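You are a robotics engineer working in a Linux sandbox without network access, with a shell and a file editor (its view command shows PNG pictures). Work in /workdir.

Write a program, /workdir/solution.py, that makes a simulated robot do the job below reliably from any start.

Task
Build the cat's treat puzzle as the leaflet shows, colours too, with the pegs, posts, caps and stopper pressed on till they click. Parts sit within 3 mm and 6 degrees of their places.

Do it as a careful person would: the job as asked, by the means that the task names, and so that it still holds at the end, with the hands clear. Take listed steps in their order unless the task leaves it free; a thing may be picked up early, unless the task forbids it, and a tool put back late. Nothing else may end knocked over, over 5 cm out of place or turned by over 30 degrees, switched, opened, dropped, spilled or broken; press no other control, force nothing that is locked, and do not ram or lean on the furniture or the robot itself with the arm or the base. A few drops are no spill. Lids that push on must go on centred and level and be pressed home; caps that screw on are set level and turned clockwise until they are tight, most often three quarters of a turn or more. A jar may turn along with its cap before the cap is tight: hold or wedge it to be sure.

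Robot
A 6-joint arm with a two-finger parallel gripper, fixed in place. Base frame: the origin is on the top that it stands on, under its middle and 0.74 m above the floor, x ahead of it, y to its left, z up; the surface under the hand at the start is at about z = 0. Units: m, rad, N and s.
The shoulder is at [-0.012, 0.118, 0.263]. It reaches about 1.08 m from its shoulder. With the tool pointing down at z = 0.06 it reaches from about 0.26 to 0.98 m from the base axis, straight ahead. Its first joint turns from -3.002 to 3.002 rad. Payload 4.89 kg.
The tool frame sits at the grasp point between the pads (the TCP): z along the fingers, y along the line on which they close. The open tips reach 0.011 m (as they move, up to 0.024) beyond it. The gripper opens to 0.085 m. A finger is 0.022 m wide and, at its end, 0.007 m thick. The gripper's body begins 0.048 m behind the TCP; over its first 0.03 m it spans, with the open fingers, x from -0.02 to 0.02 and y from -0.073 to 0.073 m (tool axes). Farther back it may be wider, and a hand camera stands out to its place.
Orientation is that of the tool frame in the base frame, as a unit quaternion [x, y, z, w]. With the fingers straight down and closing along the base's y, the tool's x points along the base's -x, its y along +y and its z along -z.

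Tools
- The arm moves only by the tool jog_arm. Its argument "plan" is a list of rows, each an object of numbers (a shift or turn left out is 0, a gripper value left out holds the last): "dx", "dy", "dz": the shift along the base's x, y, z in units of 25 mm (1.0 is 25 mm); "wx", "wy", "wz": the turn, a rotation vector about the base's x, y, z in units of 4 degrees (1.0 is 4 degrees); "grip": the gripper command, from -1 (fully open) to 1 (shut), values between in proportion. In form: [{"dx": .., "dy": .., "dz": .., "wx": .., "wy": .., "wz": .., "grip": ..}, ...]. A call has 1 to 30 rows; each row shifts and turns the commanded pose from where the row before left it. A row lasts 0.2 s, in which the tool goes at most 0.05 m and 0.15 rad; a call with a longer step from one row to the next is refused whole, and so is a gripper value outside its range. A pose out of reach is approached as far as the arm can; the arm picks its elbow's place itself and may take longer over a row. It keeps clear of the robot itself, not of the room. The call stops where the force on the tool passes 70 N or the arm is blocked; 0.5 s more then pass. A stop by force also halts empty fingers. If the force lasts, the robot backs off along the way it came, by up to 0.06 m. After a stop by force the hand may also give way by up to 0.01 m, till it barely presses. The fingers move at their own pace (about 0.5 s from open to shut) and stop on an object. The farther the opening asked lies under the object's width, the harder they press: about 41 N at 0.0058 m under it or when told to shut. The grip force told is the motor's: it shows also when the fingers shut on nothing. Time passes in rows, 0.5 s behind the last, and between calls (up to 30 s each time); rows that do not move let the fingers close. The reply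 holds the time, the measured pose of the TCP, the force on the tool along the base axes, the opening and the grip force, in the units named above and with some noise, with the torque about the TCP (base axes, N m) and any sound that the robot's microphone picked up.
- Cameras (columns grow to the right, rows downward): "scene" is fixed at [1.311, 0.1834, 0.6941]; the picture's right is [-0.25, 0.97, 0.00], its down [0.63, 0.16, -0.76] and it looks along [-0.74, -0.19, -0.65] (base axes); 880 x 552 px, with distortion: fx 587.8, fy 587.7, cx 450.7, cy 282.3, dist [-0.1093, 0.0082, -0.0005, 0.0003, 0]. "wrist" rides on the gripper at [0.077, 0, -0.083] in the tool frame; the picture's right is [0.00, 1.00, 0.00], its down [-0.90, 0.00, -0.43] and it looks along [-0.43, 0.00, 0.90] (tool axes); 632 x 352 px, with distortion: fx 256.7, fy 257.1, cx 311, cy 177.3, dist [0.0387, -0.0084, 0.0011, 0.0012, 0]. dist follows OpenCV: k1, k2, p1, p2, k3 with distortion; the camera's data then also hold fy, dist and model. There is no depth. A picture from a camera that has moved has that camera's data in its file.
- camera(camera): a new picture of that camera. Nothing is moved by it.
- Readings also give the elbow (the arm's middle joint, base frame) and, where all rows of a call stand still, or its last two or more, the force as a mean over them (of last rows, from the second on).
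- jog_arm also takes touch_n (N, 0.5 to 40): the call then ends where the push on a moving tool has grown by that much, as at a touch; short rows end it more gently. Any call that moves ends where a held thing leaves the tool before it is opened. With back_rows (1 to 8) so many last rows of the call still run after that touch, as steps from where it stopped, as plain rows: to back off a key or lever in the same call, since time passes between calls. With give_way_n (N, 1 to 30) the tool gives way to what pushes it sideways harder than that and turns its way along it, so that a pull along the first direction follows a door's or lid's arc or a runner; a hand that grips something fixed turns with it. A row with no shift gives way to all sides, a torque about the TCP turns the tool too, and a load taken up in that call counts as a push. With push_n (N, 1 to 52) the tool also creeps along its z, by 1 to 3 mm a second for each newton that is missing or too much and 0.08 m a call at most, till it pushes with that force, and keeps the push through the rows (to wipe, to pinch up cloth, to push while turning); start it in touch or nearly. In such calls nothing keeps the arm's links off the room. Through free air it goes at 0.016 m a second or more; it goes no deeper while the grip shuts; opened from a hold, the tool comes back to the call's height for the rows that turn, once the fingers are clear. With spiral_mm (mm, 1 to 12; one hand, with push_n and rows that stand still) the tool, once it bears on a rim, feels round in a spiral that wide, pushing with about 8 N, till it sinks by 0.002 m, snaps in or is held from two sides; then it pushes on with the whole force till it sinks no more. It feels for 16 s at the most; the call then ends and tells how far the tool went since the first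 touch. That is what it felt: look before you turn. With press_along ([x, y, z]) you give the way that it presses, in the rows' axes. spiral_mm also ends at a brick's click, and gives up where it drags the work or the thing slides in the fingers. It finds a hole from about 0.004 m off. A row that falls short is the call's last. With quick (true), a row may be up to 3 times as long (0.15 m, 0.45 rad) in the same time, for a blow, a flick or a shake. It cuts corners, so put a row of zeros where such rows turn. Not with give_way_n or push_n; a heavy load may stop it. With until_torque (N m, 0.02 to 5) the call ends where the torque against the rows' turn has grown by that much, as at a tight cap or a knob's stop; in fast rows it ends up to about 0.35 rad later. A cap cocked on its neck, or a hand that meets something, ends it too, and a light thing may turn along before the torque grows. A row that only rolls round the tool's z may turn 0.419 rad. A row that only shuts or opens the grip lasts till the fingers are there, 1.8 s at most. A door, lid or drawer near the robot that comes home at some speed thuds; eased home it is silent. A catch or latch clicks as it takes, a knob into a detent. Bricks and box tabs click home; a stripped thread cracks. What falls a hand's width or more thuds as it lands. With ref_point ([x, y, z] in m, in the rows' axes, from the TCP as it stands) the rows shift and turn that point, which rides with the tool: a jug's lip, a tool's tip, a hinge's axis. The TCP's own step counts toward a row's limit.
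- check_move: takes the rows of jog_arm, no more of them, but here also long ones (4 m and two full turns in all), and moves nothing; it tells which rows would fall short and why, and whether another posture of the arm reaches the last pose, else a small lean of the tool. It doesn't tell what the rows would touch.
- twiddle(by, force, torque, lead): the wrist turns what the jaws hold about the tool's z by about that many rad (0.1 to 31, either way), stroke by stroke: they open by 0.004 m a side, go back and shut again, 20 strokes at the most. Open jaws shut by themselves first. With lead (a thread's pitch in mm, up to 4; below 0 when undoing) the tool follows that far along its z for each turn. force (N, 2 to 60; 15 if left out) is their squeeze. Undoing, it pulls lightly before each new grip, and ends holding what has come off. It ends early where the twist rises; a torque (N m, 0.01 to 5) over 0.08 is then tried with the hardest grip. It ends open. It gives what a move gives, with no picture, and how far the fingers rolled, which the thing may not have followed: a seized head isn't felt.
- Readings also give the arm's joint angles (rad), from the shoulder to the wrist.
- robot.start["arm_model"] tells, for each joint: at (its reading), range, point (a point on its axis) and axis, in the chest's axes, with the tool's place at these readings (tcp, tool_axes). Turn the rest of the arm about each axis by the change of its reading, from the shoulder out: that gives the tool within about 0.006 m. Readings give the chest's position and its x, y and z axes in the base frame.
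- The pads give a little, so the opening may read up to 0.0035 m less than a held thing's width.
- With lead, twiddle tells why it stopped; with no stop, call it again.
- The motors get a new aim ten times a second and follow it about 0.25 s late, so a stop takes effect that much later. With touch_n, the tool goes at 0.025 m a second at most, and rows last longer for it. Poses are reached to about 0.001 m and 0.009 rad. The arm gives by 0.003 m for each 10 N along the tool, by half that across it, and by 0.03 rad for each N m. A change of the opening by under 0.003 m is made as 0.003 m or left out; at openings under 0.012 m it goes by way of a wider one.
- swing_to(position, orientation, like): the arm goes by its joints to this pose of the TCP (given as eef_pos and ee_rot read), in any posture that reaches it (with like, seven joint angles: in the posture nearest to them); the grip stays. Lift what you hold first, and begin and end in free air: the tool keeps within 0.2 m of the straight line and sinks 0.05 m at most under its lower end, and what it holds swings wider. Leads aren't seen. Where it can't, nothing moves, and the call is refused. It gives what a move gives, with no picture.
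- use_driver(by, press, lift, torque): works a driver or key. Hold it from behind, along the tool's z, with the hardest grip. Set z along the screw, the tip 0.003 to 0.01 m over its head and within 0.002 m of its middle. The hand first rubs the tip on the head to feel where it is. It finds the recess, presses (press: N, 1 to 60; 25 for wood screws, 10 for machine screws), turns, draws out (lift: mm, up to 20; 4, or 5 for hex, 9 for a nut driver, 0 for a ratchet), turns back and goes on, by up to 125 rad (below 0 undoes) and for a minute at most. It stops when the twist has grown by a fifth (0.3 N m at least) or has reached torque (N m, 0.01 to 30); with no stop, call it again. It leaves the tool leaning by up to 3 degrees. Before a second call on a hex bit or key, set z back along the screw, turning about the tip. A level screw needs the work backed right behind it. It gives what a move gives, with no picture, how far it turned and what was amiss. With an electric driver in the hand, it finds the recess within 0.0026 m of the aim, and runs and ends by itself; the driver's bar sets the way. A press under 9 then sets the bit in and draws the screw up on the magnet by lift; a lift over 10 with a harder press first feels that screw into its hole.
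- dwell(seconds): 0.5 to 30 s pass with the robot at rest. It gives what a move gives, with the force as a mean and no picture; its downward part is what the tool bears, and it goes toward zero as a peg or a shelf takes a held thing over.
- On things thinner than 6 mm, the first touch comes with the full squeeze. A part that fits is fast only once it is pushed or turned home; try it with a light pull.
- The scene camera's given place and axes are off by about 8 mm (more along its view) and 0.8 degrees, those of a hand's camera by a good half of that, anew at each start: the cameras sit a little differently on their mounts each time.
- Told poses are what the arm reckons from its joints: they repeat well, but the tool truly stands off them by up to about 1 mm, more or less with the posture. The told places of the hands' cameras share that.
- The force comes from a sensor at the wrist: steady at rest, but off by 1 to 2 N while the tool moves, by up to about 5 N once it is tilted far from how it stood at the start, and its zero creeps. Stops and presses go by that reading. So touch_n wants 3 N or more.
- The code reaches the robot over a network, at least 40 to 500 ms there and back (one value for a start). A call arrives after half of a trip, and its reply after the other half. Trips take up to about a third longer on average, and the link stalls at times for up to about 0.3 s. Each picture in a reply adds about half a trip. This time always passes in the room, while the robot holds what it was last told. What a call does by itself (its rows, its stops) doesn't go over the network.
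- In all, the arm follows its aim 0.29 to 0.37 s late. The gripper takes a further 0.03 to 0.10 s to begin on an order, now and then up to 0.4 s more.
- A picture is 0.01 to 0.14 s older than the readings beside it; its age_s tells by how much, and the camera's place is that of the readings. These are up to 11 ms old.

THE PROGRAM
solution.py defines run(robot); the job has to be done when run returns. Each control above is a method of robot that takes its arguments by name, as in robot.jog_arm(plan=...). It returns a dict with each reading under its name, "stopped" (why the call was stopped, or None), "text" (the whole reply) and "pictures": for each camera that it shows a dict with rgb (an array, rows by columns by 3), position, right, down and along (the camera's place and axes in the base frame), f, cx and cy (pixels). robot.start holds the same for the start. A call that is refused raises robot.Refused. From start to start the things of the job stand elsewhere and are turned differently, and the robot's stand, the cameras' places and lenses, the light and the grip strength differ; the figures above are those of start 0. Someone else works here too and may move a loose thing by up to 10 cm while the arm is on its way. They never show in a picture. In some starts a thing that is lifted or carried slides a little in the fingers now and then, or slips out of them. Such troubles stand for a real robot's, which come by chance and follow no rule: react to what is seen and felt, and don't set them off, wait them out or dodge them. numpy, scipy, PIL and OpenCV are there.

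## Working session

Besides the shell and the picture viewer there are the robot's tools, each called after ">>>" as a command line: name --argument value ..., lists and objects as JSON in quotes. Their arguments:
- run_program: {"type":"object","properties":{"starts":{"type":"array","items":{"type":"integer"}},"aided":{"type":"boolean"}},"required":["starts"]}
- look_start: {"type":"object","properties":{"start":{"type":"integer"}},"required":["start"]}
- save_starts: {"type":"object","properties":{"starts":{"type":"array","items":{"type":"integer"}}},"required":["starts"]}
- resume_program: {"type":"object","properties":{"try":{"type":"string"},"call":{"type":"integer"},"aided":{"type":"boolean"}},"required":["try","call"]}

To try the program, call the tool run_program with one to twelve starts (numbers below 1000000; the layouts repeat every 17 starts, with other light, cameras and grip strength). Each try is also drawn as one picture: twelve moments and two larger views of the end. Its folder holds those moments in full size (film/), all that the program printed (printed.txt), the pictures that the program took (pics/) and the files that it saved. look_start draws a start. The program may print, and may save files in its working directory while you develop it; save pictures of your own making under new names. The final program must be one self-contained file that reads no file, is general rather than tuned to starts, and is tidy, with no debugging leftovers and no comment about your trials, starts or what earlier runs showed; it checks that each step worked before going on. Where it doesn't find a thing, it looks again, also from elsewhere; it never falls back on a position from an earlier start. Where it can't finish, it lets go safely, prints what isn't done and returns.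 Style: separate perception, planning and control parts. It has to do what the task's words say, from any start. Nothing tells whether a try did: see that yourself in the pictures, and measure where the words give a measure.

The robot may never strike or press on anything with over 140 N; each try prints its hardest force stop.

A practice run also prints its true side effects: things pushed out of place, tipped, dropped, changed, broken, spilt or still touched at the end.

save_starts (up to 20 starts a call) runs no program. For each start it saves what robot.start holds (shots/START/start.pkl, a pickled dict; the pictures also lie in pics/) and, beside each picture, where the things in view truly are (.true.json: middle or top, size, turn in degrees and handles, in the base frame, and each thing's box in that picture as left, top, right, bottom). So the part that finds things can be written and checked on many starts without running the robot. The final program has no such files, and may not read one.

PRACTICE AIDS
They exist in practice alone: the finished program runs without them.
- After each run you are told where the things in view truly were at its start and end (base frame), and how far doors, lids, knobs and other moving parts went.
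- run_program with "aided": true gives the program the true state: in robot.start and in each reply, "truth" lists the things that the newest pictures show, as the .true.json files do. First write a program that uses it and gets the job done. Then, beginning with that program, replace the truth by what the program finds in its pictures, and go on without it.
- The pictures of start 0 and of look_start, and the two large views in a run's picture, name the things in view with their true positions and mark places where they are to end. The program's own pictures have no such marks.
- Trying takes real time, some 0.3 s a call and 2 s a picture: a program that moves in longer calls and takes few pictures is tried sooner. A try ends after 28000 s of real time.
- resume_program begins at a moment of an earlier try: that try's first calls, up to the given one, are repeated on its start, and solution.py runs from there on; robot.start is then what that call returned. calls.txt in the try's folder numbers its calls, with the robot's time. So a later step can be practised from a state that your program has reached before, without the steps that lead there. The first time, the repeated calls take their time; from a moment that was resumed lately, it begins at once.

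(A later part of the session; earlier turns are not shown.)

```bash
cd /workdir && cat src/50_grasps.py
```

```text
# ======================================================================================
# Planning: how to take a part and how to set it down
# ======================================================================================

MOST_LEAN = 62 * DEG
GAPS_TO_TAKE = ((8 * MM, 0.0), (5 * MM, 0.35), (3 * MM, 1.0))       # beside each pad, with its cost
GAPS_TO_LEAVE = ((5 * MM, 0.0), (2.5 * MM, 0.4))


class Relief:
    """The heights of things round some points, grown by several margins: what a hand from above has to clear."""
    MARGINS = np.array([(0, -0.5), (1, 1), (2.5, 2), (4.5, 3.5), (8, 6)])       # sideways and upward, mm
    COSTS = np.array([np.inf, 6.0, 2.4, 1.1, 0.4, 0.0])

    def __init__(self, things, points):
        self.corner = points[:, :2].min(axis=0) - 0.24
        self.size = ((np.ptp(points[:, :2], axis=0) + 0.48) / MM).astype(int)
        height = np.zeros(self.size[::-1], np.float32)
        plates = [apply(t.pose, t.shape.outline) for t in things if t.shape in (BOARD, TRAY)]
        plates += [corners(low, high)[1::2] for low, high in STAND]
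        for plate in sorted(plates, key=lambda plate: plate[0, 2]):
            cells = np.round((plate[:, :2] - self.corner) / MM).astype(np.int32)
            cv2.fillConvexPoly(height, cv2.convexHull(cells), float(plate[0, 2]))
        for thing in things:
            if thing.shape not in (BOARD, TRAY):
                surface, layer = apply(thing.pose, thing.shape.surface), np.zeros_like(height)
                np.maximum.at(layer.ravel(), self._cells(surface), surface[:, 2])
                layer[[0, -1]] = layer[:, [0, -1]] = 0
                height = np.maximum(height, cv2.dilate(layer, np.ones((13, 13))) if thing.shape is LEAFLET else layer)
        self.grown = np.array([cv2.dilate(height, self._disc(r)).ravel() + up * MM for r, up in self.MARGINS], np.float32)

    @staticmethod
    def _disc(radius):
        steps = np.arange(-int(radius), int(radius) + 1)
        return (np.hypot(*np.meshgrid(steps, steps)) <= radius + 0.01).astype(np.uint8)

    def _cells(self, points):
        u, v = (np.clip((points[..., k] - self.corner[k]) / MM + 0.5, 0, self.size[k] - 1).astype(np.int32) for k in (0, 1))
        return v * self.size[0] + u

    def clears(self, points):
        return points[..., 2] > self.grown[1, self._cells(points)]

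    def depth(self, points):
        """How far points lie under the heights with their widest margins."""
        return self.grown[-1, self._cells(points)] - points[..., 2]

    def tightness(self, tools, opening):
        """For each tool pose, a cost for how near the hand comes to anything."""
        cloud, level = hand_cloud(round(opening, 3)).astype(np.float32), np.full(len(tools), len(self.MARGINS))
        for piece in (cloud[cloud[:, 2] > 0], cloud[cloud[:, 2] <= 0]):
            alive = np.flatnonzero(level)
            for rows in np.array_split(alive, len(alive) // 500 + 1):
                T = tools[rows].astype(np.float32)
                points = piece @ T[:, :3, :3].transpose(0, 2, 1) + T[:, None, :3, 3]
                cells = self._cells(points)
                i, j = np.nonzero(points[..., 2] < self.grown[-1, cells])
                np.minimum.at(level, rows[i], (points[i, j, 2] > self.grown[:, cells[i, j]]).sum(axis=0))
        return self.COSTS[level]


def plan_carry(room, start, goal, opening, load):
    """Poses of a way on which a held part keeps close over what it passes, so that it could not fall far; None if the
    arm has no such way."""
    ends = np.array([start, goal])
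    relief, hand, skin = Relief(room.things, ends[:, :3, 3]), hand_cloud(round(opening, 3)), apply(load.pose, load.shape.skin)
    line = np.array([start] + glide(start, goal, laps_between(room.arm, start, goal), pace=0.2))
    steps, span = np.arange(len(line)), (goal - start)[:3, 3] * (1, 1, 0)
    ways = []
    for bow in (0, 0.12, -0.12, 0.25, -0.25):
        way = line.copy()
        way[:, :3, 3] += np.outer(np.sin(np.linspace(0, np.pi, len(line))), bow * np.cross(Z, span))
        fingers, part = (cloud @ way[:, :3, :3].transpose(0, 2, 1) + way[:, None, :3, 3] for cloud in (hand, skin))
        foot = part[..., 2].min(axis=1)
        need = way[:, 2, 3] + np.max([relief.depth(fingers).max(axis=1) + 4 * MM, relief.depth(part).max(axis=1) + 14 * MM,
                                      BOARD.high[2] + 20 * MM - foot], axis=0)
        heights = (need - 0.01 * np.maximum(np.abs(steps[:, None] - steps) - 1, 0)).max(axis=1)
        cost = (foot + heights - way[:, 2, 3]).mean() + 0.03 * abs(bow)
        way[:, 2, 3] = heights
        ways.append((cost, [*glide(start, way[0], pace=0.2), *way[1:], *glide(way[-1], goal, pace=0.2)]))
    for _, way in sorted(ways, key=lambda way: way[0]):
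        if room.arm_room(ends)[1] >= 0 and room.arm_passes(np.array([start] + way), ends):
            return way
    return None


@dataclass(eq=False)
class Grasps:
    """Ways to hold a part by one pinch: tool poses in the part's frame, and their costs."""
    pinch: Pinch
    poses: np.ndarray
    costs: np.ndarray


def pad_contact(patch, tips, x, z):
    """For pads with their tips at some points: how many of a patch's points they cover, over what extent and where."""
    u, v = (patch @ x)[None] - (tips @ x)[:, None], (tips @ z)[:, None] - (patch @ z)[None]
    covered = (np.abs(u) < 9.6 * MM) & (v > 1.4 * MM) & (v < 34 * MM)
    share = covered / np.maximum(covered.sum(axis=1, keepdims=True), 1)
    middle = share @ patch
    extent = np.sqrt(12 * np.maximum(share @ (patch ** 2).sum(axis=1) - (middle ** 2).sum(axis=1), 0))
    return covered.sum(axis=1), extent, (share * u).sum(axis=1), middle


@functools.lru_cache(maxsize=None)
def grasps_of(shape, pinch):
    low, high = np.array(pinch.low) * MM, np.array(pinch.high) * MM
    endwise, beyond = abs(pinch.line[2]) > 0.5, 13 * MM * (np.abs(pinch.line) < 0.5)
    step = 1.5 * MM if shape.is_round else 2.5 * MM
    patch, tips = lattice(low, high, step * 2 / 3), lattice(low - beyond, high + beyond, step)
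    full_count = len(lattice(np.zeros(3), np.minimum(high - low, 19 * MM), step * 2 / 3))
    full_extent = min(20 * MM, 0.9 * np.linalg.norm(high - low))
    cloud = hand_cloud(round((pinch.width + 5) * MM, 4))
    cloud = cloud[cloud[:, 2] > -60 * MM]
    poses, costs = [], []
    for pitch in [0] if endwise and shape.is_round else np.arange(-180, 180, 5) * DEG:
        z = rot(pinch.line * pitch) @ (X if endwise else -Z)
        R = np.c_[np.cross(pinch.line, z), pinch.line, z]
        count, extent, aside, middle = pad_contact(patch, tips, R[:, 0], z)
        cost = (pinch.penalty + 2 * ramp(extent, full_extent, 0) + 3.5 * ramp(count, full_count, 0) + 50 * np.abs(aside)
                + 70 * np.hypot(*middle[:, :2].T) + 0.3 * (pitch != 0) + np.arccos(abs(np.cos(pitch))))
        keep = np.flatnonzero(extent > 0.38 * full_extent)
        origins = tips[keep] - tip_reach(pinch.width * MM) * z
        free = shape.distance((origins[:, None] + cloud @ R.T).reshape(-1, 3)).reshape(len(keep), -1).min(axis=1) > 1.9 * MM
        poses += [pose(origin, R) for origin in origins[free]]
        costs += list(cost[keep[free]])
    return Grasps(pinch, np.array(poses), np.array(costs))


def straddles(part, tool, width, opening):
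    """Whether only the pads meet a part when the hand comes down over it and closes."""
    skin = apply(part.pose, part.shape.surface[::5])
    for rise, spread_to in [(0, width + 4 * MM)] + [(h * MM, opening) for h in (0, 8, 18, 30, 45)]:
        boxes = hand_boxes(round(spread_to, 4))[:, :, None]
        if box_distance(to_local(tool, skin - rise * Z), boxes[:, 0], boxes[:, 1]).min() < 0.3 * MM:
            return False
    return True


@dataclass(eq=False)
class Goal:
    """A pose to bring a part into: its place on the board, or a free spot."""
    pose: np.ndarray
    place: Place = None
    cost: float = 0.0


@dataclass(eq=False)
class Stop:
    """A pose of the hand at which it closes on a part or lets go of it."""
    cost: float
    part: Thing
    pinch: Pinch
    tool: np.ndarray
    opening: float
    goal: Goal

    @property
    def hover(self):
        """The pose over this one in which the fingertips clear the part."""
        top = apply(self.part.pose, self.part.shape.skin)[:, 2].max()
        return shifted(self.tool, Z * max(top + 0.012 - lowest_point(self.tool, self.opening), 0.02))


def lean_costs(tools):
    lean = np.arccos(np.clip(-tools[:, 2, 2], -1, 1))
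    return np.where(lean < MOST_LEAN, 0.2 * lean + 0.7 * lean ** 2 + 5 * np.abs(tools[:, 2, 1]), np.inf)


def rough_costs(relief, frames, grasps):
    """For each pose of a part and each grasp, a cost no higher than that of the stop, from a few corners of the hand."""
    boxes = hand_boxes(grasps.pinch.width * MM)
    outmost = np.concatenate([corners(*box)[1::2] for box in boxes[[0, 1, 6, 7, 14, 15]]])
    costs = np.array([lean_costs(T @ grasps.poses) for T in frames])
    for T, row in zip(frames, costs):
        alive = np.flatnonzero(np.isfinite(row))
        tools = T @ grasps.poses[alive]
        row[alive[~relief.clears(outmost @ tools[:, :3, :3].transpose(0, 2, 1) + tools[:, None, :3, 3]).all(axis=1)]] = np.inf
    return costs


def stop_costs(room, relief, tools, width, gaps):
    """The cost of stopping in each of some tool poses with a part between the pads, and the best opening there."""
    cost, opening = lean_costs(tools), np.zeros(len(tools))
    openings = np.array([min(width + 2 * side, WIDE) for side, _ in gaps])
    for rise in (0, 0.07):
        alive = np.flatnonzero(np.isfinite(cost))
        if len(alive):
            arm_room = room.arm_room(tools[alive] + pose(rise * Z) - np.eye(4))
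            cost[alive] += np.where(arm_room > 0.004, ramp(arm_room, 0.04, 0), np.inf)
    alive = np.flatnonzero(np.isfinite(cost))
    shut = relief.tightness(tools[alive], width)
    cost[alive[np.isinf(shut)]] = np.inf
    alive, shut = alive[np.isfinite(shut)], shut[np.isfinite(shut)]
    options = np.array([np.maximum(relief.tightness(tools[alive], o), shut) + extra for o, (_, extra) in zip(openings, gaps)])
    cost[alive] += options.min(axis=0)
    opening[alive] = openings[options.argmin(axis=0)]
    return cost, opening


def plan_pickups(room, start, part, goals):
    """Stops at which a part can be taken so that it can be left at one of some goals; the best come first."""
    if not goals:
        return
    goal_poses, goal_costs = np.array([g.pose for g in goals]), np.array([g.cost for g in goals])
    here, there = Relief(room.things, part.centre[None]), Relief(room.things, goal_poses[:, :3, 3])
    frame = part.pose
    if part.shape.is_round and 3 * DEG < part.tilt < 177 * DEG:
        frame = pose(frame[:3, 3], swing(frame[:3, 1], np.cross(Z, frame[:3, 2])) @ frame[:3, :3])
        frame = part.pose @ flat_pose(0, 0, 0, yaw_of(inverse(part.pose) @ frame))
    frames = frame @ np.array(part.shape.spins)
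    batches, onward = [], {}
    for grasps in (grasps_of(part.shape, pinch) for pinch in part.shape.pinches):
        bound = grasps.costs + rough_costs(here, frames, grasps)
        usable, onward[grasps] = np.isfinite(bound).any(axis=0), np.zeros(len(grasps.costs))
        leaving = rough_costs(there, goal_poses, Grasps(grasps.pinch, grasps.poses[usable], None)) + goal_costs[:, None]
        onward[grasps][usable] = leaving.min(axis=0)
        bound += onward[grasps]
        order = np.argsort(bound, axis=None)[:min(np.isfinite(bound).sum(), 40000)]
        batches += [(bound.flat[order[k]], grasps, np.unravel_index(order[k:k + 400], bound.shape)) for k in range(0, len(order), 400)]
    found = []
    for bound, grasps, (spins, picks) in sorted(batches, key=lambda batch: batch[0]) + [(np.inf, None, (None, None))]:
        while found and found[0].cost <= bound + 0.3:
            stop = found.pop(0)
            if straddles(stop.part, stop.tool, stop.pinch.width * MM, stop.opening):
                yield stop
        if grasps is None:
            return
        width, tools = grasps.pinch.width * MM, frames[spins] @ grasps.poses[picks]
        costs, openings = stop_costs(room, here, tools, width, GAPS_TO_TAKE)
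        costs += grasps.costs[picks] + 0.01 * travel(room.arm, start, tools) + np.where(costs < Relief.COSTS[1], 0, np.inf)
        cheapest = np.argsort(costs + onward[grasps][picks])[:np.isfinite(costs).sum()]
        cheapest = cheapest[np.sort(np.unique(picks[cheapest], return_index=True)[1])[:20]]
        for k in cheapest:
            ends = goal_poses @ grasps.poses[picks[k]]
            leaving = stop_costs(room, there, ends, width, GAPS_TO_LEAVE)[0]
            leaving += goal_costs + 0.01 * travel(room.arm, tools[k], ends) + np.where(leaving < Relief.COSTS[1], 0, np.inf)
            if np.isfinite(leaving).any():
                found.append(Stop(costs[k] + leaving.min(), Thing(part.shape, frames[spins[k]]), grasps.pinch, tools[k],
                                  openings[k], goals[leaving.argmin()]))
        found.sort(key=lambda stop: stop.cost)


def varied(stops, shunned):
    """The stops whose tool poses differ from some that have failed and from those of all earlier stops."""
    earlier = list(shunned)
    for stop in itertools.islice(stops, 300):
        if all(np.greater(gap(stop.tool, T), (0.008, 9 * DEG)).any() for T in earlier):
            earlier.append(stop.tool)
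            yield stop


def plan_deliveries(room, start, load, pinch, goals):
    """Stops at which a held part (a Thing in the tool frame) is at one of some goals; the best come first."""
    if not goals:
        return
    goal_poses, width = np.array([g.pose for g in goals]), pinch.width * MM
    tools = goal_poses @ inverse(load.pose)
    costs, openings = stop_costs(room, Relief(room.things, goal_poses[:, :3, 3]), tools, width, GAPS_TO_LEAVE)
    costs += np.array([g.cost for g in goals]) + 0.01 * travel(room.arm, start, tools)
    for k in np.argsort(costs)[:np.isfinite(costs).sum()]:
        yield Stop(costs[k], Thing(load.shape, goal_poses[k]), pinch, tools[k], openings[k], goals[k])


def home_goals(table, part, places):
    """The poses in which a part sits in one of some places, if no other loose part lies there."""
    return [Goal(table.home(place).pose @ spin, place) for place in places
            if place.shape is part.shape and set(table.in_the_way(place)) <= {part} for spin in part.shape.spins]


def parking_goals(shape, spots, most_tilt=np.pi):
    """The poses in which a part can be put down at some free spots: its least tilted ones, and others up to a tilt."""
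    tilts = np.array([angle_between(R[2], Z) for R, _ in shape.put_downs])
    goals = []
    for k, (rank, spot), turn in itertools.product(np.flatnonzero(tilts <= max(most_tilt, tilts.min() + DEG)), enumerate(spots), range(0, 360, 30)):
        R = rot(Z * turn * DEG) @ shape.put_downs[k][0]
        goals.append(Goal(pose(spot - R @ shape.centre * (1, 1, 0) - Z * shape.lowest(R), R), None, 0.2 * rank + shape.put_downs[k][1]))
    return goals


def plan_parkings(room, start, load, pinch, spots, homes):
    """Stops at which a held part can be put down; those from which it gets to one of its homes most easily come first."""
    goals, stops, turns = parking_goals(load.shape, spots), [], []

    def onward(stop):
        if stop.part.tilt < 60 * DEG or not homes:
            return 1.0
        for extra, next_goals in ((0, homes), (3, [goal for goal in goals if goal.cost < stop.goal.cost - 2])):
            for pickup in plan_pickups(room, stop.tool, stop.part, next_goals):
                return extra + (pickup.cost - pickup.goal.cost) / 2
        return 12.0

    for stop in plan_deliveries(room, start, load, pinch, goals):
        if len(stops) >= 30 or len(stops) > 3 and stop.cost + 2.5 > min(s.cost for s in stops):
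            break
        if sum(np.allclose(stop.tool[:3, :3], R) for R in turns) < 2:
            stop.cost += onward(stop)
            stops.append(stop)
            turns.append(stop.tool[:3, :3])
    return sorted(stops, key=lambda stop: stop.cost)


def plan_presses(room, start, part):
    """Tool poses in which the shut fingertips stand on the middle of a seated part; the best come first."""
    top = apply(part.pose, Z * part.shape.high[2])
    yaws = yaw_of(part.pose) + np.arange(0, 360, 15) * DEG
    tools = np.array([pose(top + Z * tip_reach(0), tool_rotation(yaw)) for yaw in yaws])
    costs = stop_costs(room, Relief(room.things, top[None]), tools + pose(-2 * MM * Z) - np.eye(4), 0.0, [(0.0, 0.0)])[0]
    costs += 0.03 * travel(room.arm, start, tools) + (0 if part.shape.is_round else np.abs(np.cos(yaws - yaws[0])))
    return tools[np.argsort(costs)[:np.isfinite(costs).sum()]]


def centred(load, pinch):
    """A part's pose in the tool frame once the pads have drawn it into their middle."""
    middle = (np.array(pinch.low) + pinch.high) / 2 * MM
    R = swing(load.pose[:3, :3] @ pinch.line, Y) @ load.pose[:3, :3]
    return pose(apply(load.pose, middle) * (1, 0, 1) - R @ middle, R)
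```

```bash
cd /workdir && cat src/60_control.py
```

```text
# ======================================================================================
# Control: the arm, the fingers and the cameras
# ======================================================================================

STILL = {"dx": 0.0}
STIFFNESS = 3000.0              # of the arm against a push from below, N/m


class Setback(Exception):
    """A step did not work and has to be planned anew."""


class NoWay(Setback):
    """The arm has no clear way to any of the poses that it was offered."""


class Hand:
    """Moves the arm and the fingers, takes pictures, and keeps the newest readings."""

    def __init__(self, robot):
        self.robot = robot
        self.arm = Arm(robot.start["arm_model"], np.array(robot.start["chest position"]))
        self.wrist_camera, self.scene_camera = Camera(), Camera()
        self.clicked = False
        self._note(robot.start)
        self.idle_force = self.force

    def _note(self, reply):
        self.reply = reply
        self.tool = pose(reply["eef_pos"], Rotation.from_quat(reply["ee_rot"]).as_matrix())
        self.opening = round(reply["width"], 4)
        self.force = np.array(reply["mean force"] if "mean force" in reply else reply["ft_force"])
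        self.squeeze = reply["finger_force"]
        self.clicked = self.clicked or "snap" in str(reply.get("heard"))

    def _rows(self, legs):
        rows, last = [], self.tool
        for leg in legs:
            rows += [STILL] * (2 if rows else 0)
            for T in leg:
                step = np.r_[(T[:3, 3] - last[:3, 3]) / 0.025, rotvec(T[:3, :3] @ last[:3, :3].T) / (4 * DEG)]
                rows.append(dict(zip(("dx", "dy", "dz", "wx", "wy", "wz"), step.tolist())))
                last = T
        return rows

    def _jog(self, rows, per_call=30, **options):
        """Runs rows; tells whether they all ran."""
        for first in range(0, len(rows), per_call):
            try:
                self._note(self.robot.jog_arm(plan=rows[first:first + per_call], **options))
            except self.robot.Refused as refusal:
                raise Setback(f"a move was refused ({refusal})") from None
            if self.reply["stopped"]:
                return False
        return True

    def _line(self, goal, step):
        """Poses on the straight way to a goal, at most a step apart."""
        shift, turn = goal[:3, 3] - self.tool[:3, 3], rotvec(goal[:3, :3] @ self.tool[:3, :3].T)
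        count = int(np.ceil(max(np.linalg.norm(shift) / step, np.linalg.norm(turn) / (10 * step), 1)))
        return [pose(self.tool[:3, 3] + t * shift, rot(t * turn) @ self.tool[:3, :3]) for t in np.arange(1, count + 1) / count]

    def can_follow(self, poses):
        picks = np.unique(np.r_[np.linspace(0, len(poses) - 1, 26).round(), max(len(poses) - 2, 0)].astype(int))
        try:
            return not self.robot.check_move(plan=self._rows([[poses[k] for k in picks]])).get("would fall short")
        except self.robot.Refused:
            return True

    def follow(self, legs):
        """Runs through free air along legs of poses, pausing at the corners between them."""
        if not self._jog(self._rows(legs) + [STILL]):
            raise Setback(f"a move was stopped ({self.reply['stopped']})")
        if legs and gap(self.tool, legs[-1][-1])[0] > 0.03:
            raise Setback("a move fell short")

    def creep(self, way):
        """Follows poses slowly, ready to stop at a light touch; tells whether it got through. The calls are short since
        the force's zero drifts as the hand tilts."""
        return self._jog(self._rows([way]) + [STILL], 12, touch_n=4.5)

    def withdraw(self, height):
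        """Goes straight up, gently at first."""
        first = min(height, 0.016)
        leg = self._line(shifted(self.tool, Z * first), 0.004)
        self.follow([leg + glide(leg[-1], shifted(leg[-1], Z * (height - first)))])

    def feel(self, goal, force, step=0.005):
        """Goes straight toward a pose until it is there or something pushes back; tells whether something did."""
        return not self._jog(self._rows([self._line(goal, step)]), touch_n=force)

    def tap(self, over, depth, force):
        """Rises, moves to a pose and goes down from there by some depth, or until something pushes back."""
        way = [shifted(self.tool, Z * (over[2, 3] - self.tool[2, 3]) * share) for share in (0.5, 1)]
        self._jog(self._rows([way, [over]]) + [STILL])
        self.feel(shifted(self.tool, -depth * Z), force, 2.5 * MM)

    def settle(self, goal, point=np.zeros(3)):
        """Corrects the pose in free air until a point of the tool is where it would be in a goal pose."""
        if gap(self.tool, goal)[1] > 0.4 * DEG:
            self._jog(self._rows([self._line(goal, 0.005)]) + [STILL])
        for _ in range(2):
            error = apply(goal, point) - apply(self.tool, point)
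            if np.abs(error[:2]).max() > 0.6 * MM or abs(error[2]) > 2 * MM:
                self._jog(self._rows([self._line(shifted(self.tool, error), 0.005)]) + [STILL])
        if np.linalg.norm(apply(goal, point) - apply(self.tool, point)) > 4 * MM:
            raise Setback("the hand does not get to its place")
        self.idle_force = self.force

    def push(self, force, rows=8, **options):
        self._jog([STILL] * rows, push_n=force, press_along=[0, 0, -1], **options)

    def relax(self):
        """Rises until the hand no longer presses down."""
        for _ in range(4):
            load = self.force[2] - self.idle_force[2]
            if load < 3:
                return
            self._jog(self._rows([self._line(shifted(self.tool, Z * max((load - 1) / STIFFNESS, MM)), 0.004)]) + [STILL])

    def set_opening(self, opening):
        if abs(opening - self.opening) > 1.5 * MM:
            self._jog([{"grip": float(np.clip(1 - 2 * opening / WIDE, -1, 1))}])

    def wrist_view(self):
        return View(self.robot.camera(camera="wrist")["pictures"]["wrist"], self.wrist_camera, self.tool, self.opening)

    def scene_view(self):
        return View(self.robot.camera(camera="scene")["pictures"]["scene"], self.scene_camera)


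class Pilot:
    """Takes the hand, with what it carries, from place to place."""

    def __init__(self, hand, table):
        self.hand, self.table = hand, table
        self.load = self.pinch = None           # the held part, in the tool frame, and how it is held

    def room(self, *without):
        return Room(self.hand.arm, [t for t in self.table.parts + self.table.slabs if t not in without])

    def rise(self):
        height = CRUISE - lowest_point(self.hand.tool, self.hand.opening, self.load)
        if height > 3 * MM:
            self.hand.withdraw(height)

    def check_load(self):
        """Notes it if the held part has left the fingers."""
        if self.load and self.hand.opening < self.pinch.width * MM - 5 * MM:
            print(f"the {self.load.shape.name} has slipped out")
            self.table.lose(Thing(self.load.shape, self.hand.tool @ self.load.pose))
            self.load = None

    def look_at_load(self):
        """Fits the held part to a new view; gives the view and how far the part is from where it was thought to be."""
        view = self.hand.wrist_view()
        self.check_load()
        if not self.load:
            raise Setback("the hand is empty")
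        before, now = self.load, fit_load(self.load, view)
        self.load = now if now.score > LOST else before
        return view, (np.linalg.norm(self.load.centre - before.centre), gap(self.load.pose, before.pose)[1])

    def is_feasible(self, room, way):
        """Has the robot check a way that comes near to the arm's limits."""
        return room.arm_room(way).min() > 0.04 or self.hand.can_follow(way)

    def carry(self, options, ends):
        """Takes the held part to the first of some options that there is a way to, low if no part is astray."""
        hand, room = self.hand, self.room()
        for option in options[:4] if sum(map(self.table.missing, KIT)) <= 1 else ():
            goal, onward = ends(option)
            way = plan_carry(room, hand.tool, goal, hand.opening, self.load)
            if way and self.is_feasible(room, way + [onward]):
                print("      carry", len(way), "rows, foot", np.round([1e3 * lowest_point(T, hand.opening, self.load) for T in way[::max(len(way) // 8, 1)]]))  # DEV
                if hand.creep(way):
                    return option
                print("      bump", hand.reply["stopped"], hand.force)  # DEV
                hand.withdraw(0.03)
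                self.look_at_load()
                raise Setback("the carried part met something")
        return self.go(options, ends)

    def go(self, options, ends=lambda T: (T, T), opening=None):
        """Goes to the first of some options that there is a clear way to, feeling its way down; gives that option.
        Each option has two ends: the pose to go to, and one under it that the arm has to reach afterward."""
        hand, room = self.hand, self.room()
        self.rise()
        for option in itertools.islice(options, 20):
            goal, onward = ends(option)
            if opening:
                hand.set_opening(opening(option))
                self.rise()
            above = over_parts(goal, hand.opening, self.load)
            legs = plan_path(room, hand.tool, above, hand.opening, self.load)
            if legs is not None and self.is_feasible(room, [T for leg in legs for T in leg] + [goal, onward]):
                hand.follow(legs)
                if above[2, 3] > goal[2, 3] + MM and hand.feel(goal, 8):
                    raise Setback(f"the way down was stopped ({hand.reply['stopped']})")
                return option
            print("      no way:", legs is not None)  # DEV
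        raise NoWay("there is no clear way for the arm")

    def look(self, eyes, points, yaws=None):
        """A list with the view of some points from the best of some places; empty if the arm gets to none."""
        self.rise()
        if not self.load:
            self.hand.set_opening(WIDE)
        try:
            self.go(view_poses(self.room(), self.hand.tool, eyes, points, yaws))
        except Setback as setback:
            print("      no view:", setback)  # DEV
            return []
        return [self.hand.wrist_view()]

    def look_round(self, point, count, hiding):
        """Near views of a point from several sides."""
        views = []
        for _ in range(count):
            views += self.look(eyes_round(point, hiding, [v.eye for v in views]), square_grid(0.03, 0.03) + point)
        return views

    def look_over(self, frame, sides=((-1, -1), (-1, 1), (1, 1), (1, -1))):
        """Views that together cover an area somewhat larger than a tray."""
        sides = [np.r_[side, 0] for side in sides]
        first = np.argmin([np.linalg.norm(apply(frame, side * 0.1) - self.hand.tool[:3, 3]) for side in sides])
        views = []
        for side in sides[first:] + sides[:first]:
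            eye = apply(frame, side * (0.08, 0.11, 0) + 0.25 * Z)
            views += self.look(eyes_near(eye), apply(frame, square_grid(0.12, 0.06) + side * (0.03, 0.05, 0)))
        return views
```

```bash
cd /workdir && cat src/80_build.py
```

```text
# ======================================================================================
# Control: building
# ======================================================================================

CLEAR_OF_HOLE = 0.018           # the height over a hole's mouth from which the hand takes a last look
TIP_PUSHES = (25, 38, 52)       # N
GRIP_PUSHES = (0.35, 0.62, 0.78)    # as shares of the grip's force; a part slides between the pads under a harder push
TAPS = np.array([(2, 0), (-2, 0), (1, 1.7), (-1, -1.7), (-1, 1.7), (1, -1.7), (4, 0), (-4, 0), (3, 1.7), (-3, -1.7),
                 (3, -1.7), (-3, 1.7)]) * MM        # along the pads and across them


class Builder:
    def __init__(self, robot):
        self.table, self.hand = Table(), Hand(robot)
        self.pilot = Pilot(self.hand, self.table)
        self.surveyor = Surveyor(self.pilot)
        self.places = []
        self.latched = set()                    # the places at which a part has clicked
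        self.stuck = set()                      # those at which pressing did not get it home
        self.spots = []                         # free spots for putting the held part down
        self.vain_grips = []                    # the tool poses in which taking a part has failed
        self.setbacks = 0                       # since the last part went home
        self.misses = 0                         # vain tries to seat the held part
        self.knows_way_up = True                # of the held part; if not, it is laid flat and looked at
        self.in_doubt = False                   # whether setbacks suggest that things no longer lie as they were seen

    def is_done(self, place):
        return place in self.table.seated and (place in self.latched or not place.clicks)

    def build(self):
        steps = self.surveyor.survey()
        self.places = [place for step in steps for place in step]
        for _ in range(3):
            for step in steps:
                self.do_step(step)
            self.surveyor.retried(self.inspect)
            if all(map(self.is_done, self.places)):
                return

    def do_step(self, step):
        self.setbacks, self.vain_grips = 0, []
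        for _ in range(10 + 10 * len(step)):
            todo = [place for place in step if not self.is_done(place) and all(base in self.table.seated for base in place.bases)]
            if not todo and not self.pilot.load or self.setbacks > 7:
                break
            try:
                unlatched = [place for place in todo if place in self.table.seated]
                if self.pilot.load:
                    self.deliver(todo)
                elif unlatched:
                    self.press_home(unlatched[0])
                elif not self.fetch(todo):
                    break
            except Setback as setback:
                print(f"setback: {setback}")
                self.setbacks += 1
                self.in_doubt |= self.setbacks % 4 == 3
                self.pilot.check_load()
        self.let_go()

    # ---- taking a part

    def fetch(self, places):
        """Takes a part for one of some places, or one that is in its way; tells whether there is any to take."""
        table, shapes = self.table, list(dict.fromkeys(place.shape for place in places))
        self.pilot.rise()
        self.surveyor.watch_leaflet()
        if self.in_doubt and self.setbacks:
            self.in_doubt = False
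            self.surveyor.resurvey()
        for shape in [s for s in table.last_seen if table.missing(s) > 0]:
            self.surveyor.hunt(shape)
            table.last_seen.pop(shape)
        if not any(t.shape in shapes for t in table.loose) and not any(self.surveyor.hunt(shape) for shape in shapes):
            return False
        parts = sorted((t for t in table.loose if t.shape in shapes),
                       key=lambda t: (t.tilt < 15 * DEG, -t.pose[2, 3] // 0.008, np.linalg.norm(t.centre - table.board.centre)))
        first = self.setbacks // 2 % len(parts)
        for part in parts[first:] + parts[:first]:
            if part in table.loose and self.take(part, places):
                return True
        for blocker in self.blockers(parts, places):
            if blocker in table.loose and self.take(blocker, []):
                return True
        raise Setback("no part can be taken as things lie")

    def blockers(self, parts, places):
        """The loose parts that lie on some places or nearest to some parts."""
        for place in places:
            yield from self.table.in_the_way(place)
        points = [t.centre for t in parts] + [self.table.home(place).centre for place in places]
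        distances = {t: t.distance(np.array(points)).min() for t in self.table.loose if t not in parts}
        yield from [t for t in sorted(distances, key=distances.get) if distances[t] < 0.1][:3]

    def take(self, part, places):
        """Picks a part up so that it can be seated, or else put down better; tells whether there is a way to."""
        table, views = self.table, self.surveyor.examine(part)
        if views is None:
            raise Setback(f"the {part.shape.name} is not where it was")
        print("  take", part.shape.name, "tilt", round(part.tilt / DEG), part.centre * 1e3)  # DEV
        for place in places:
            if place.shape is part.shape and place not in self.stuck and self.sits_in(part, place):
                table.loose.remove(part)
                table.seated.append(place)
                return True
        self.spots, self.knows_way_up = [], table.knows_way_up(part)
        if self.knows_way_up and self.take_for(part, home_goals(table, part, places), views):
            return True
        self.spots = self.surveyor.find_spots(part.centre)
        return self.take_for(part, parking_goals(part.shape, self.spots, part.tilt + 10 * DEG), views)

    def take_for(self, part, goals, views):
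        """Picks a part up so that it can be left at one of some goals; tells whether there is a way to."""
        stops = varied(plan_pickups(self.pilot.room(part), self.hand.tool, part, goals), self.vain_grips)
        try:
            stop = self.pilot.go(stops, lambda stop: (stop.hover, stop.tool), lambda stop: stop.opening)
        except NoWay:
            return False
        print("   pick w", stop.pinch.width, "open", round(stop.opening * 1e3), "cost", round(stop.cost, 1), "lean", round(angle_between(stop.tool[:3, 2], -Z) / DEG), "to", stop.goal.place and stop.goal.place.spot)  # DEV
        try:
            self.close_on(part, stop, views)
        except Setback:
            self.vain_grips.append(stop.tool)
            raise
        return True

    def close_on(self, part, stop, views):
        """From over a part: takes a last look, goes down round it, grips it and lifts it."""
        table, hand, shape = self.table, self.hand, part.shape
        hand.settle(stop.hover)
        view, others = hand.wrist_view(), table.besides(part)
        now = table.settled(shape, stop.part.pose, views + [view] * 2, others, (4, 3, 2, 1.5))
        last = judged(shape, now.pose, [view], others, shaded=True)
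        print("      hover", round(now.score, 2), round(last.score, 2), round(last.seen), (now.centre - stop.part.centre) * 1e3, round(gap(now.pose, stop.part.pose)[1] / DEG, 1))  # DEV
        if last.score < LOST and last.seen > 30 or np.linalg.norm(now.centre - stop.part.centre) > 4 * MM:
            raise Setback(f"the {shape.name} has moved")
        tool = shifted(stop.tool, (now.centre - stop.part.centre) * (1, 1, 0))
        hand.settle(shifted(tool, Z * (hand.tool[2, 3] - tool[2, 3])), Z * tip_reach(stop.opening))
        aim = shifted(hand.tool, Z * (tool[2, 3] - hand.tool[2, 3]))
        touched = hand.feel(shifted(aim, 6 * MM * Z), 5) or hand.feel(aim, 4, 2 * MM)
        if touched: print("      touch at", round((hand.tool[2, 3] - aim[2, 3]) * 1e3, 1))  # DEV
        if hand.tool[2, 3] > aim[2, 3] + 2.5 * MM:
            raise Setback(f"the fingers did not get down round the {shape.name}")
        if touched:
            hand.withdraw(2 * MM)
        hand.set_opening(0)
        print("      grip", round(hand.opening * 1e3, 1), hand.force - hand.idle_force, (hand.tool - tool)[:3, 3] * 1e3)  # DEV
        if not -4.5 * MM < hand.opening - stop.pinch.width * MM < 1.5 * MM:
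            hand.set_opening(stop.opening)
            raise Setback(f"the fingers did not get hold of the {shape.name}")
        table.loose.remove(part)
        load = Thing(shape, inverse(hand.tool) @ now.pose)
        self.pilot.load, self.pilot.pinch, self.misses = Thing(shape, centred(load, stop.pinch)), stop.pinch, 0

    # ---- setting a part down

    def deliver(self, places):
        """Seats the held part in one of some places, or else puts it down where it can be taken better."""
        pilot, places = self.pilot, places if self.knows_way_up else []
        goals = home_goals(self.table, pilot.load, places)
        stops = list(itertools.islice(plan_deliveries(pilot.room(), self.hand.tool, pilot.load, pilot.pinch, goals), 12))
        if (self.misses == 3 or not stops) and self.park(places):
            return
        if not stops:
            raise Setback(f"there is no room to set the {pilot.load.shape.name} down")
        first = 2 * self.misses % len(stops)
        self.seat(stops[first:] + stops[:first])

    def seat(self, stops):
        table, hand, pilot = self.table, self.hand, self.pilot

        def ends(stop):
            return shifted(stop.tool, Z * (stop.goal.place.depth * MM + CLEAR_OF_HOLE)), stop.tool

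        try:
            stop = pilot.carry(stops, ends) if self.misses < 2 else pilot.go(stops, ends)
        except Setback:
            self.misses += 1
            raise
        place, spin = stop.goal.place, inverse(table.board.pose) @ stop.goal.pose
        print("   seat", place.spot, "cost", round(stop.cost, 1), "lean", round(angle_between(stop.tool[:3, 2], -Z) / DEG))  # DEV
        hand.settle(ends(stop)[0])
        view, (slid, swung) = pilot.look_at_load()
        if not self.surveyor.track(table.board, [view], [Thing(place.shape, hand.tool @ pilot.load.pose)]):
            self.surveyor.resurvey()
            raise Setback("the board has been moved")
        home = table.board.pose @ spin
        if slid > 3 * MM or swung > 3 * DEG or gap(home, stop.goal.pose)[0] > 3 * MM:
            return
        self.misses += 1
        self.insert(place, home)
        self.release(stop.opening, stop.hover[2, 3] - stop.tool[2, 3])
        table.seated.append(place)
        self.stuck.discard(place)
        if hand.clicked and place.clicks:
            self.latched.add(place)
        else:
            self.verify(place, [hand.wrist_view()])
        self.setbacks = 0

    def insert(self, place, home):
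        """Lowers the held part into its hole, feels for the hole if it meets the rim, and pushes it home."""
        hand, held, is_peg = self.hand, self.pilot.load.pose, place.shape in PEGS.values()
        tool = home @ inverse(held)

        def height():
            return (hand.tool @ held)[2, 3] - home[2, 3]

        def descend(to, force, step):
            return hand.feel(shifted(hand.tool, Z * (to - height())), force, step)

        hand.clicked = False
        hand.settle(shifted(tool, Z * height()), held[:3, 3])
        print("      aim error", (hand.tool @ held - home)[:2, 3] * 1e3, rotvec((hand.tool @ held)[:3, :3] @ home[:3, :3].T) / DEG)  # DEV
        if not descend(place.depth * MM + 4 * MM, 5, 5 * MM):
            descend(-4 * MM, 11 if is_peg else 4, 2 * MM)
        print("      touch", round(height() * 1e3, 1), hand.force - hand.idle_force, hand.clicked)  # DEV
        found = height() < place.catch * MM
        if not found and height() < place.depth * MM + 6 * MM:
            found = self.tap_for_hole(tool, place) if is_peg else self.circle_for_hole(tool, place)
        self.pilot.check_load()
        if not found or not self.pilot.load:
            hand.relax()
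            raise Setback(f"the {place.shape.name} did not go into its place")
        for share in GRIP_PUSHES if place.clicks else GRIP_PUSHES[:1]:
            if not hand.clicked and height() > -3 * MM:
                hand.push(share * hand.squeeze)
                print("      push", round(share * hand.squeeze), round(height() * 1e3, 1), hand.force - hand.idle_force, hand.clicked)  # DEV

    def circle_for_hole(self, home, place):
        """Rubs the held part round on the rim of its hole; home is the hand's pose with the part in place."""
        hand, rim = self.hand, self.hand.tool[2, 3]
        hand.push(10, 5, spiral_mm=4)
        print("      SPIRAL", (hand.tool - home)[:3, 3] * 1e3, hand.force - hand.idle_force, hand.clicked, str(hand.reply["stopped"])[17:50])  # DEV
        return hand.tool[2, 3] < max(home[2, 3] + place.catch * MM, rim - place.depth * MM + 2.5 * MM)

    def tap_for_hole(self, home, place):
        """Sets a peg down here and there round its hole, since rubbing would swing it between the pads."""
        hand, across = self.hand, unit(home[:3, 1] * (1, 1, 0))
        over, taps = shifted(home, Z * (hand.tool[2, 3] - home[2, 3] + 8 * MM)), [(hand.tool[2, 3], np.zeros(3))]
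        for offset in TAPS @ (np.cross(across, Z), across):
            hand.tap(shifted(over, offset), 0.016, 11)
            taps.append((hand.tool[2, 3], offset))
            print("      tap", offset[:2] * 1e3, (hand.tool - home)[:3, 3] * 1e3, hand.force - hand.idle_force, hand.clicked)  # DEV
            (lowest, best), highest = min(taps, key=lambda tap: tap[0]), max(height for height, _ in taps)
            if hand.clicked or lowest < max(home[2, 3] + place.catch * MM, highest - 4 * MM):
                if best is not offset:
                    hand.tap(shifted(over, best), 0.016, 11)
                return hand.tool[2, 3] < lowest + 2 * MM
        return False

    def release(self, opening, rise):
        self.hand.relax()
        self.hand.set_opening(opening)
        self.pilot.load = None
        self.hand.withdraw(rise)

    def sits_in(self, part, place):
        home = self.table.board.pose @ place.pose
        turned = 0 if part.shape.is_round else abs(wrap(2 * (yaw_of(part.pose) - yaw_of(home)))) / 2
        offset = part.centre - apply(home, part.shape.centre)
        slack = place.catch / 3.6 if place.clicks else 0.65
        return (np.hypot(*offset[:2]) < max(2, 1.7 * slack) * MM and -2.5 * MM < offset[2] < 3.5 * slack * MM
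                and max(part.tilt, turned) < max(4.5, 3.3 * slack) * DEG)

    def verify(self, place, views):
        """Makes sure that a part sits in its place; if it does not, it counts as loose again."""
        table, home = self.table, self.table.board.pose @ place.pose
        others = [t for t in table.besides(None) if not np.allclose(t.pose, home)]

        def best_fit(views):
            return max((fit(place.shape, shifted(home, Z * rise), views, LOOSE, others, (6, 4, 3, 2, 1.5))
                        for rise in (0, place.depth * MM / 2, place.depth * MM)), key=lambda t: t.score)

        part = best_fit(views) if len(views) > 2 else \
            fit(place.shape, home, views, stiffness((0.3, 0.3, 0.2), (0.5, 0.5, 0.5)), others, (3, 2, 1.5), shaded=True)
        print("      verify", place.shape.name, len(views), round(part.score, 2), round(part.seen), (part.pose - home)[:3, 3] * 1e3, round(gap(part.pose, home)[1] / DEG, 1))  # DEV
        if part.score < LIKELY or not self.sits_in(part, place):
            views = self.pilot.look_round(part.centre, 3, others)
            self.surveyor.refresh(views, part.centre)
            home = table.board.pose @ place.pose
            part = best_fit(views)
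            print("      verify again", round(part.score, 2), round(part.seen), (part.pose - home)[:3, 3] * 1e3, round(gap(part.pose, home)[1] / DEG, 1))  # DEV
        if part.score > LOST and self.sits_in(part, place):
            return
        table.seated.remove(place)
        self.latched.discard(place)
        if part.score > LIKELY:
            table.loose.append(part)
        else:
            self.table.lose(part)
        raise Setback(f"{place} does not sit right")

    def press_home(self, place):
        """Presses a seated part with the shut fingertips until it clicks."""
        table, hand, pilot = self.table, self.hand, self.pilot
        pilot.rise()
        hand.set_opening(0)
        others = [table.home(other) for other in table.seated if other is not place] + table.loose + table.slabs
        tools = plan_presses(Room(hand.arm, others), hand.tool, table.home(place))
        tool = pilot.go(tools, lambda T: (shifted(T, Z * CLEAR_OF_HOLE), T))
        before = table.board.pose
        hand.settle(shifted(tool, Z * CLEAR_OF_HOLE))
        if not self.surveyor.track(table.board, [hand.wrist_view()]):
            self.surveyor.resurvey()
            raise Setback("the board has been moved")
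        tool = table.board.pose @ inverse(before) @ tool
        hand.settle(shifted(tool, Z * CLEAR_OF_HOLE), Z * tip_reach(0))
        hand.clicked = False
        touched = hand.feel(shifted(hand.tool, Z * (tool[2, 3] - hand.tool[2, 3] - 4 * MM)), 4, 2 * MM)
        print("   press", place.spot, "touch", round((hand.tool - tool)[2, 3] * 1e3, 1))  # DEV
        for force in TIP_PUSHES if touched else ():
            if not hand.clicked and -3 * MM < hand.tool[2, 3] - tool[2, 3] < (place.catch + 1) * MM:
                hand.push(force, 10)
                print("      push", force, round((hand.tool - tool)[2, 3] * 1e3, 1), hand.force - hand.idle_force, hand.clicked)  # DEV
        is_home = hand.clicked or touched and abs(hand.tool[2, 3] - tool[2, 3]) < 2 * MM
        hand.relax()
        hand.withdraw(0.025)
        if not hand.clicked:
            self.verify(place, [hand.wrist_view()])
        if is_home:
            self.latched.add(place)
            return
        self.stuck.add(place)
        table.seated.remove(place)
        table.loose.append(table.home(place))
        raise Setback(f"{place} did not click")

    def park(self, places=()):
        """Puts the held part down on a tray, if possible so that it can be taken for one of some places; tells whether
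        there is a way to."""
        hand, pilot, shape = self.hand, self.pilot, self.pilot.load.shape
        self.spots = self.spots or self.surveyor.find_spots(hand.tool[:3, 3])
        stops = plan_parkings(pilot.room(), hand.tool, pilot.load, pilot.pinch, self.spots, home_goals(self.table, pilot.load, places))
        if not stops:
            return False
        stop = pilot.carry(stops, lambda stop: (shifted(stop.tool, 0.025 * Z), stop.tool))
        print("   park", stop.part.centre * 1e3, "tilt", round(stop.part.tilt / DEG), "cost", round(stop.cost, 1), "lean", round(angle_between(stop.tool[:3, 2], -Z) / DEG))  # DEV
        hand.settle(shifted(stop.tool, 0.025 * Z))
        slid, swung = pilot.look_at_load()[1]
        if slid > 3 * MM or swung > 6 * DEG:
            return True
        if not hand.feel(shifted(hand.tool, -0.02 * Z), 4):
            hand.feel(shifted(hand.tool, -0.01 * Z), 3, 1.5 * MM)
        part = Thing(shape, hand.tool @ pilot.load.pose)
        print("      down", (part.pose - stop.part.pose)[:3, 3] * 1e3, hand.force - hand.idle_force)  # DEV
        self.table.loose.append(part)
        if self.knows_way_up:
            self.table.laid.append(part.pose)
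        self.release(stop.opening, stop.hover[2, 3] - stop.tool[2, 3])
        self.spots = []
        return True

    def let_go(self):
        """Leaves the hand empty: the held part goes on a tray, or failing that on whatever is under it."""
        for _ in range(3):
            try:
                if self.pilot.load:
                    self.park()
            except Setback as setback:
                print(f"setback: {setback}")
                self.pilot.check_load()
        if self.pilot.load:
            self.hand.feel(shifted(self.hand.tool, -Z * lowest_point(self.hand.tool, self.hand.opening, self.pilot.load)), 4)
            self.table.lose(Thing(self.pilot.load.shape, self.hand.tool @ self.pilot.load.pose))
            self.release(self.hand.opening + 0.01, 0.03)

    # ---- the end

    def inspect(self):
        """Looks over the board; whatever no longer sits in its place counts as loose again."""
        table = self.table
        views = self.pilot.look_over(levelled(table.board.pose) @ flat_pose(0, 0, 0.03, np.pi / 2))
        self.surveyor.refresh(views, table.board.centre)
        for place in [p for p in table.seated if p not in self.latched and not any(p in other.bases for other in table.seated)]:
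            try:
                self.verify(place, views_of(table.home(place).centre, views))
            except Setback as setback:
                print(f"setback: {setback}")

    def finish(self):
        """Lets go, takes the hand clear, and tells what is not done."""
        try:
            self.let_go()
            self.hand.withdraw(max(0.25 - self.hand.tool[2, 3], 0.01))
            self.hand.set_opening(WIDE)
        except Setback as setback:
            print(f"setback: {setback}")
        undone = [place for place in self.places if not self.is_done(place)]
        for place in undone:
            print(f"not done: {place}" + (" has not clicked" if place in self.table.seated else ""))
        if not undone:
            print("the puzzle is built" if self.places else "not done: nothing is built")


def run(robot):
    builder = Builder(robot)
    try:
        builder.build()
    except Setback as setback:
        print(f"giving up: {setback}")
    finally:
        builder.finish()
```

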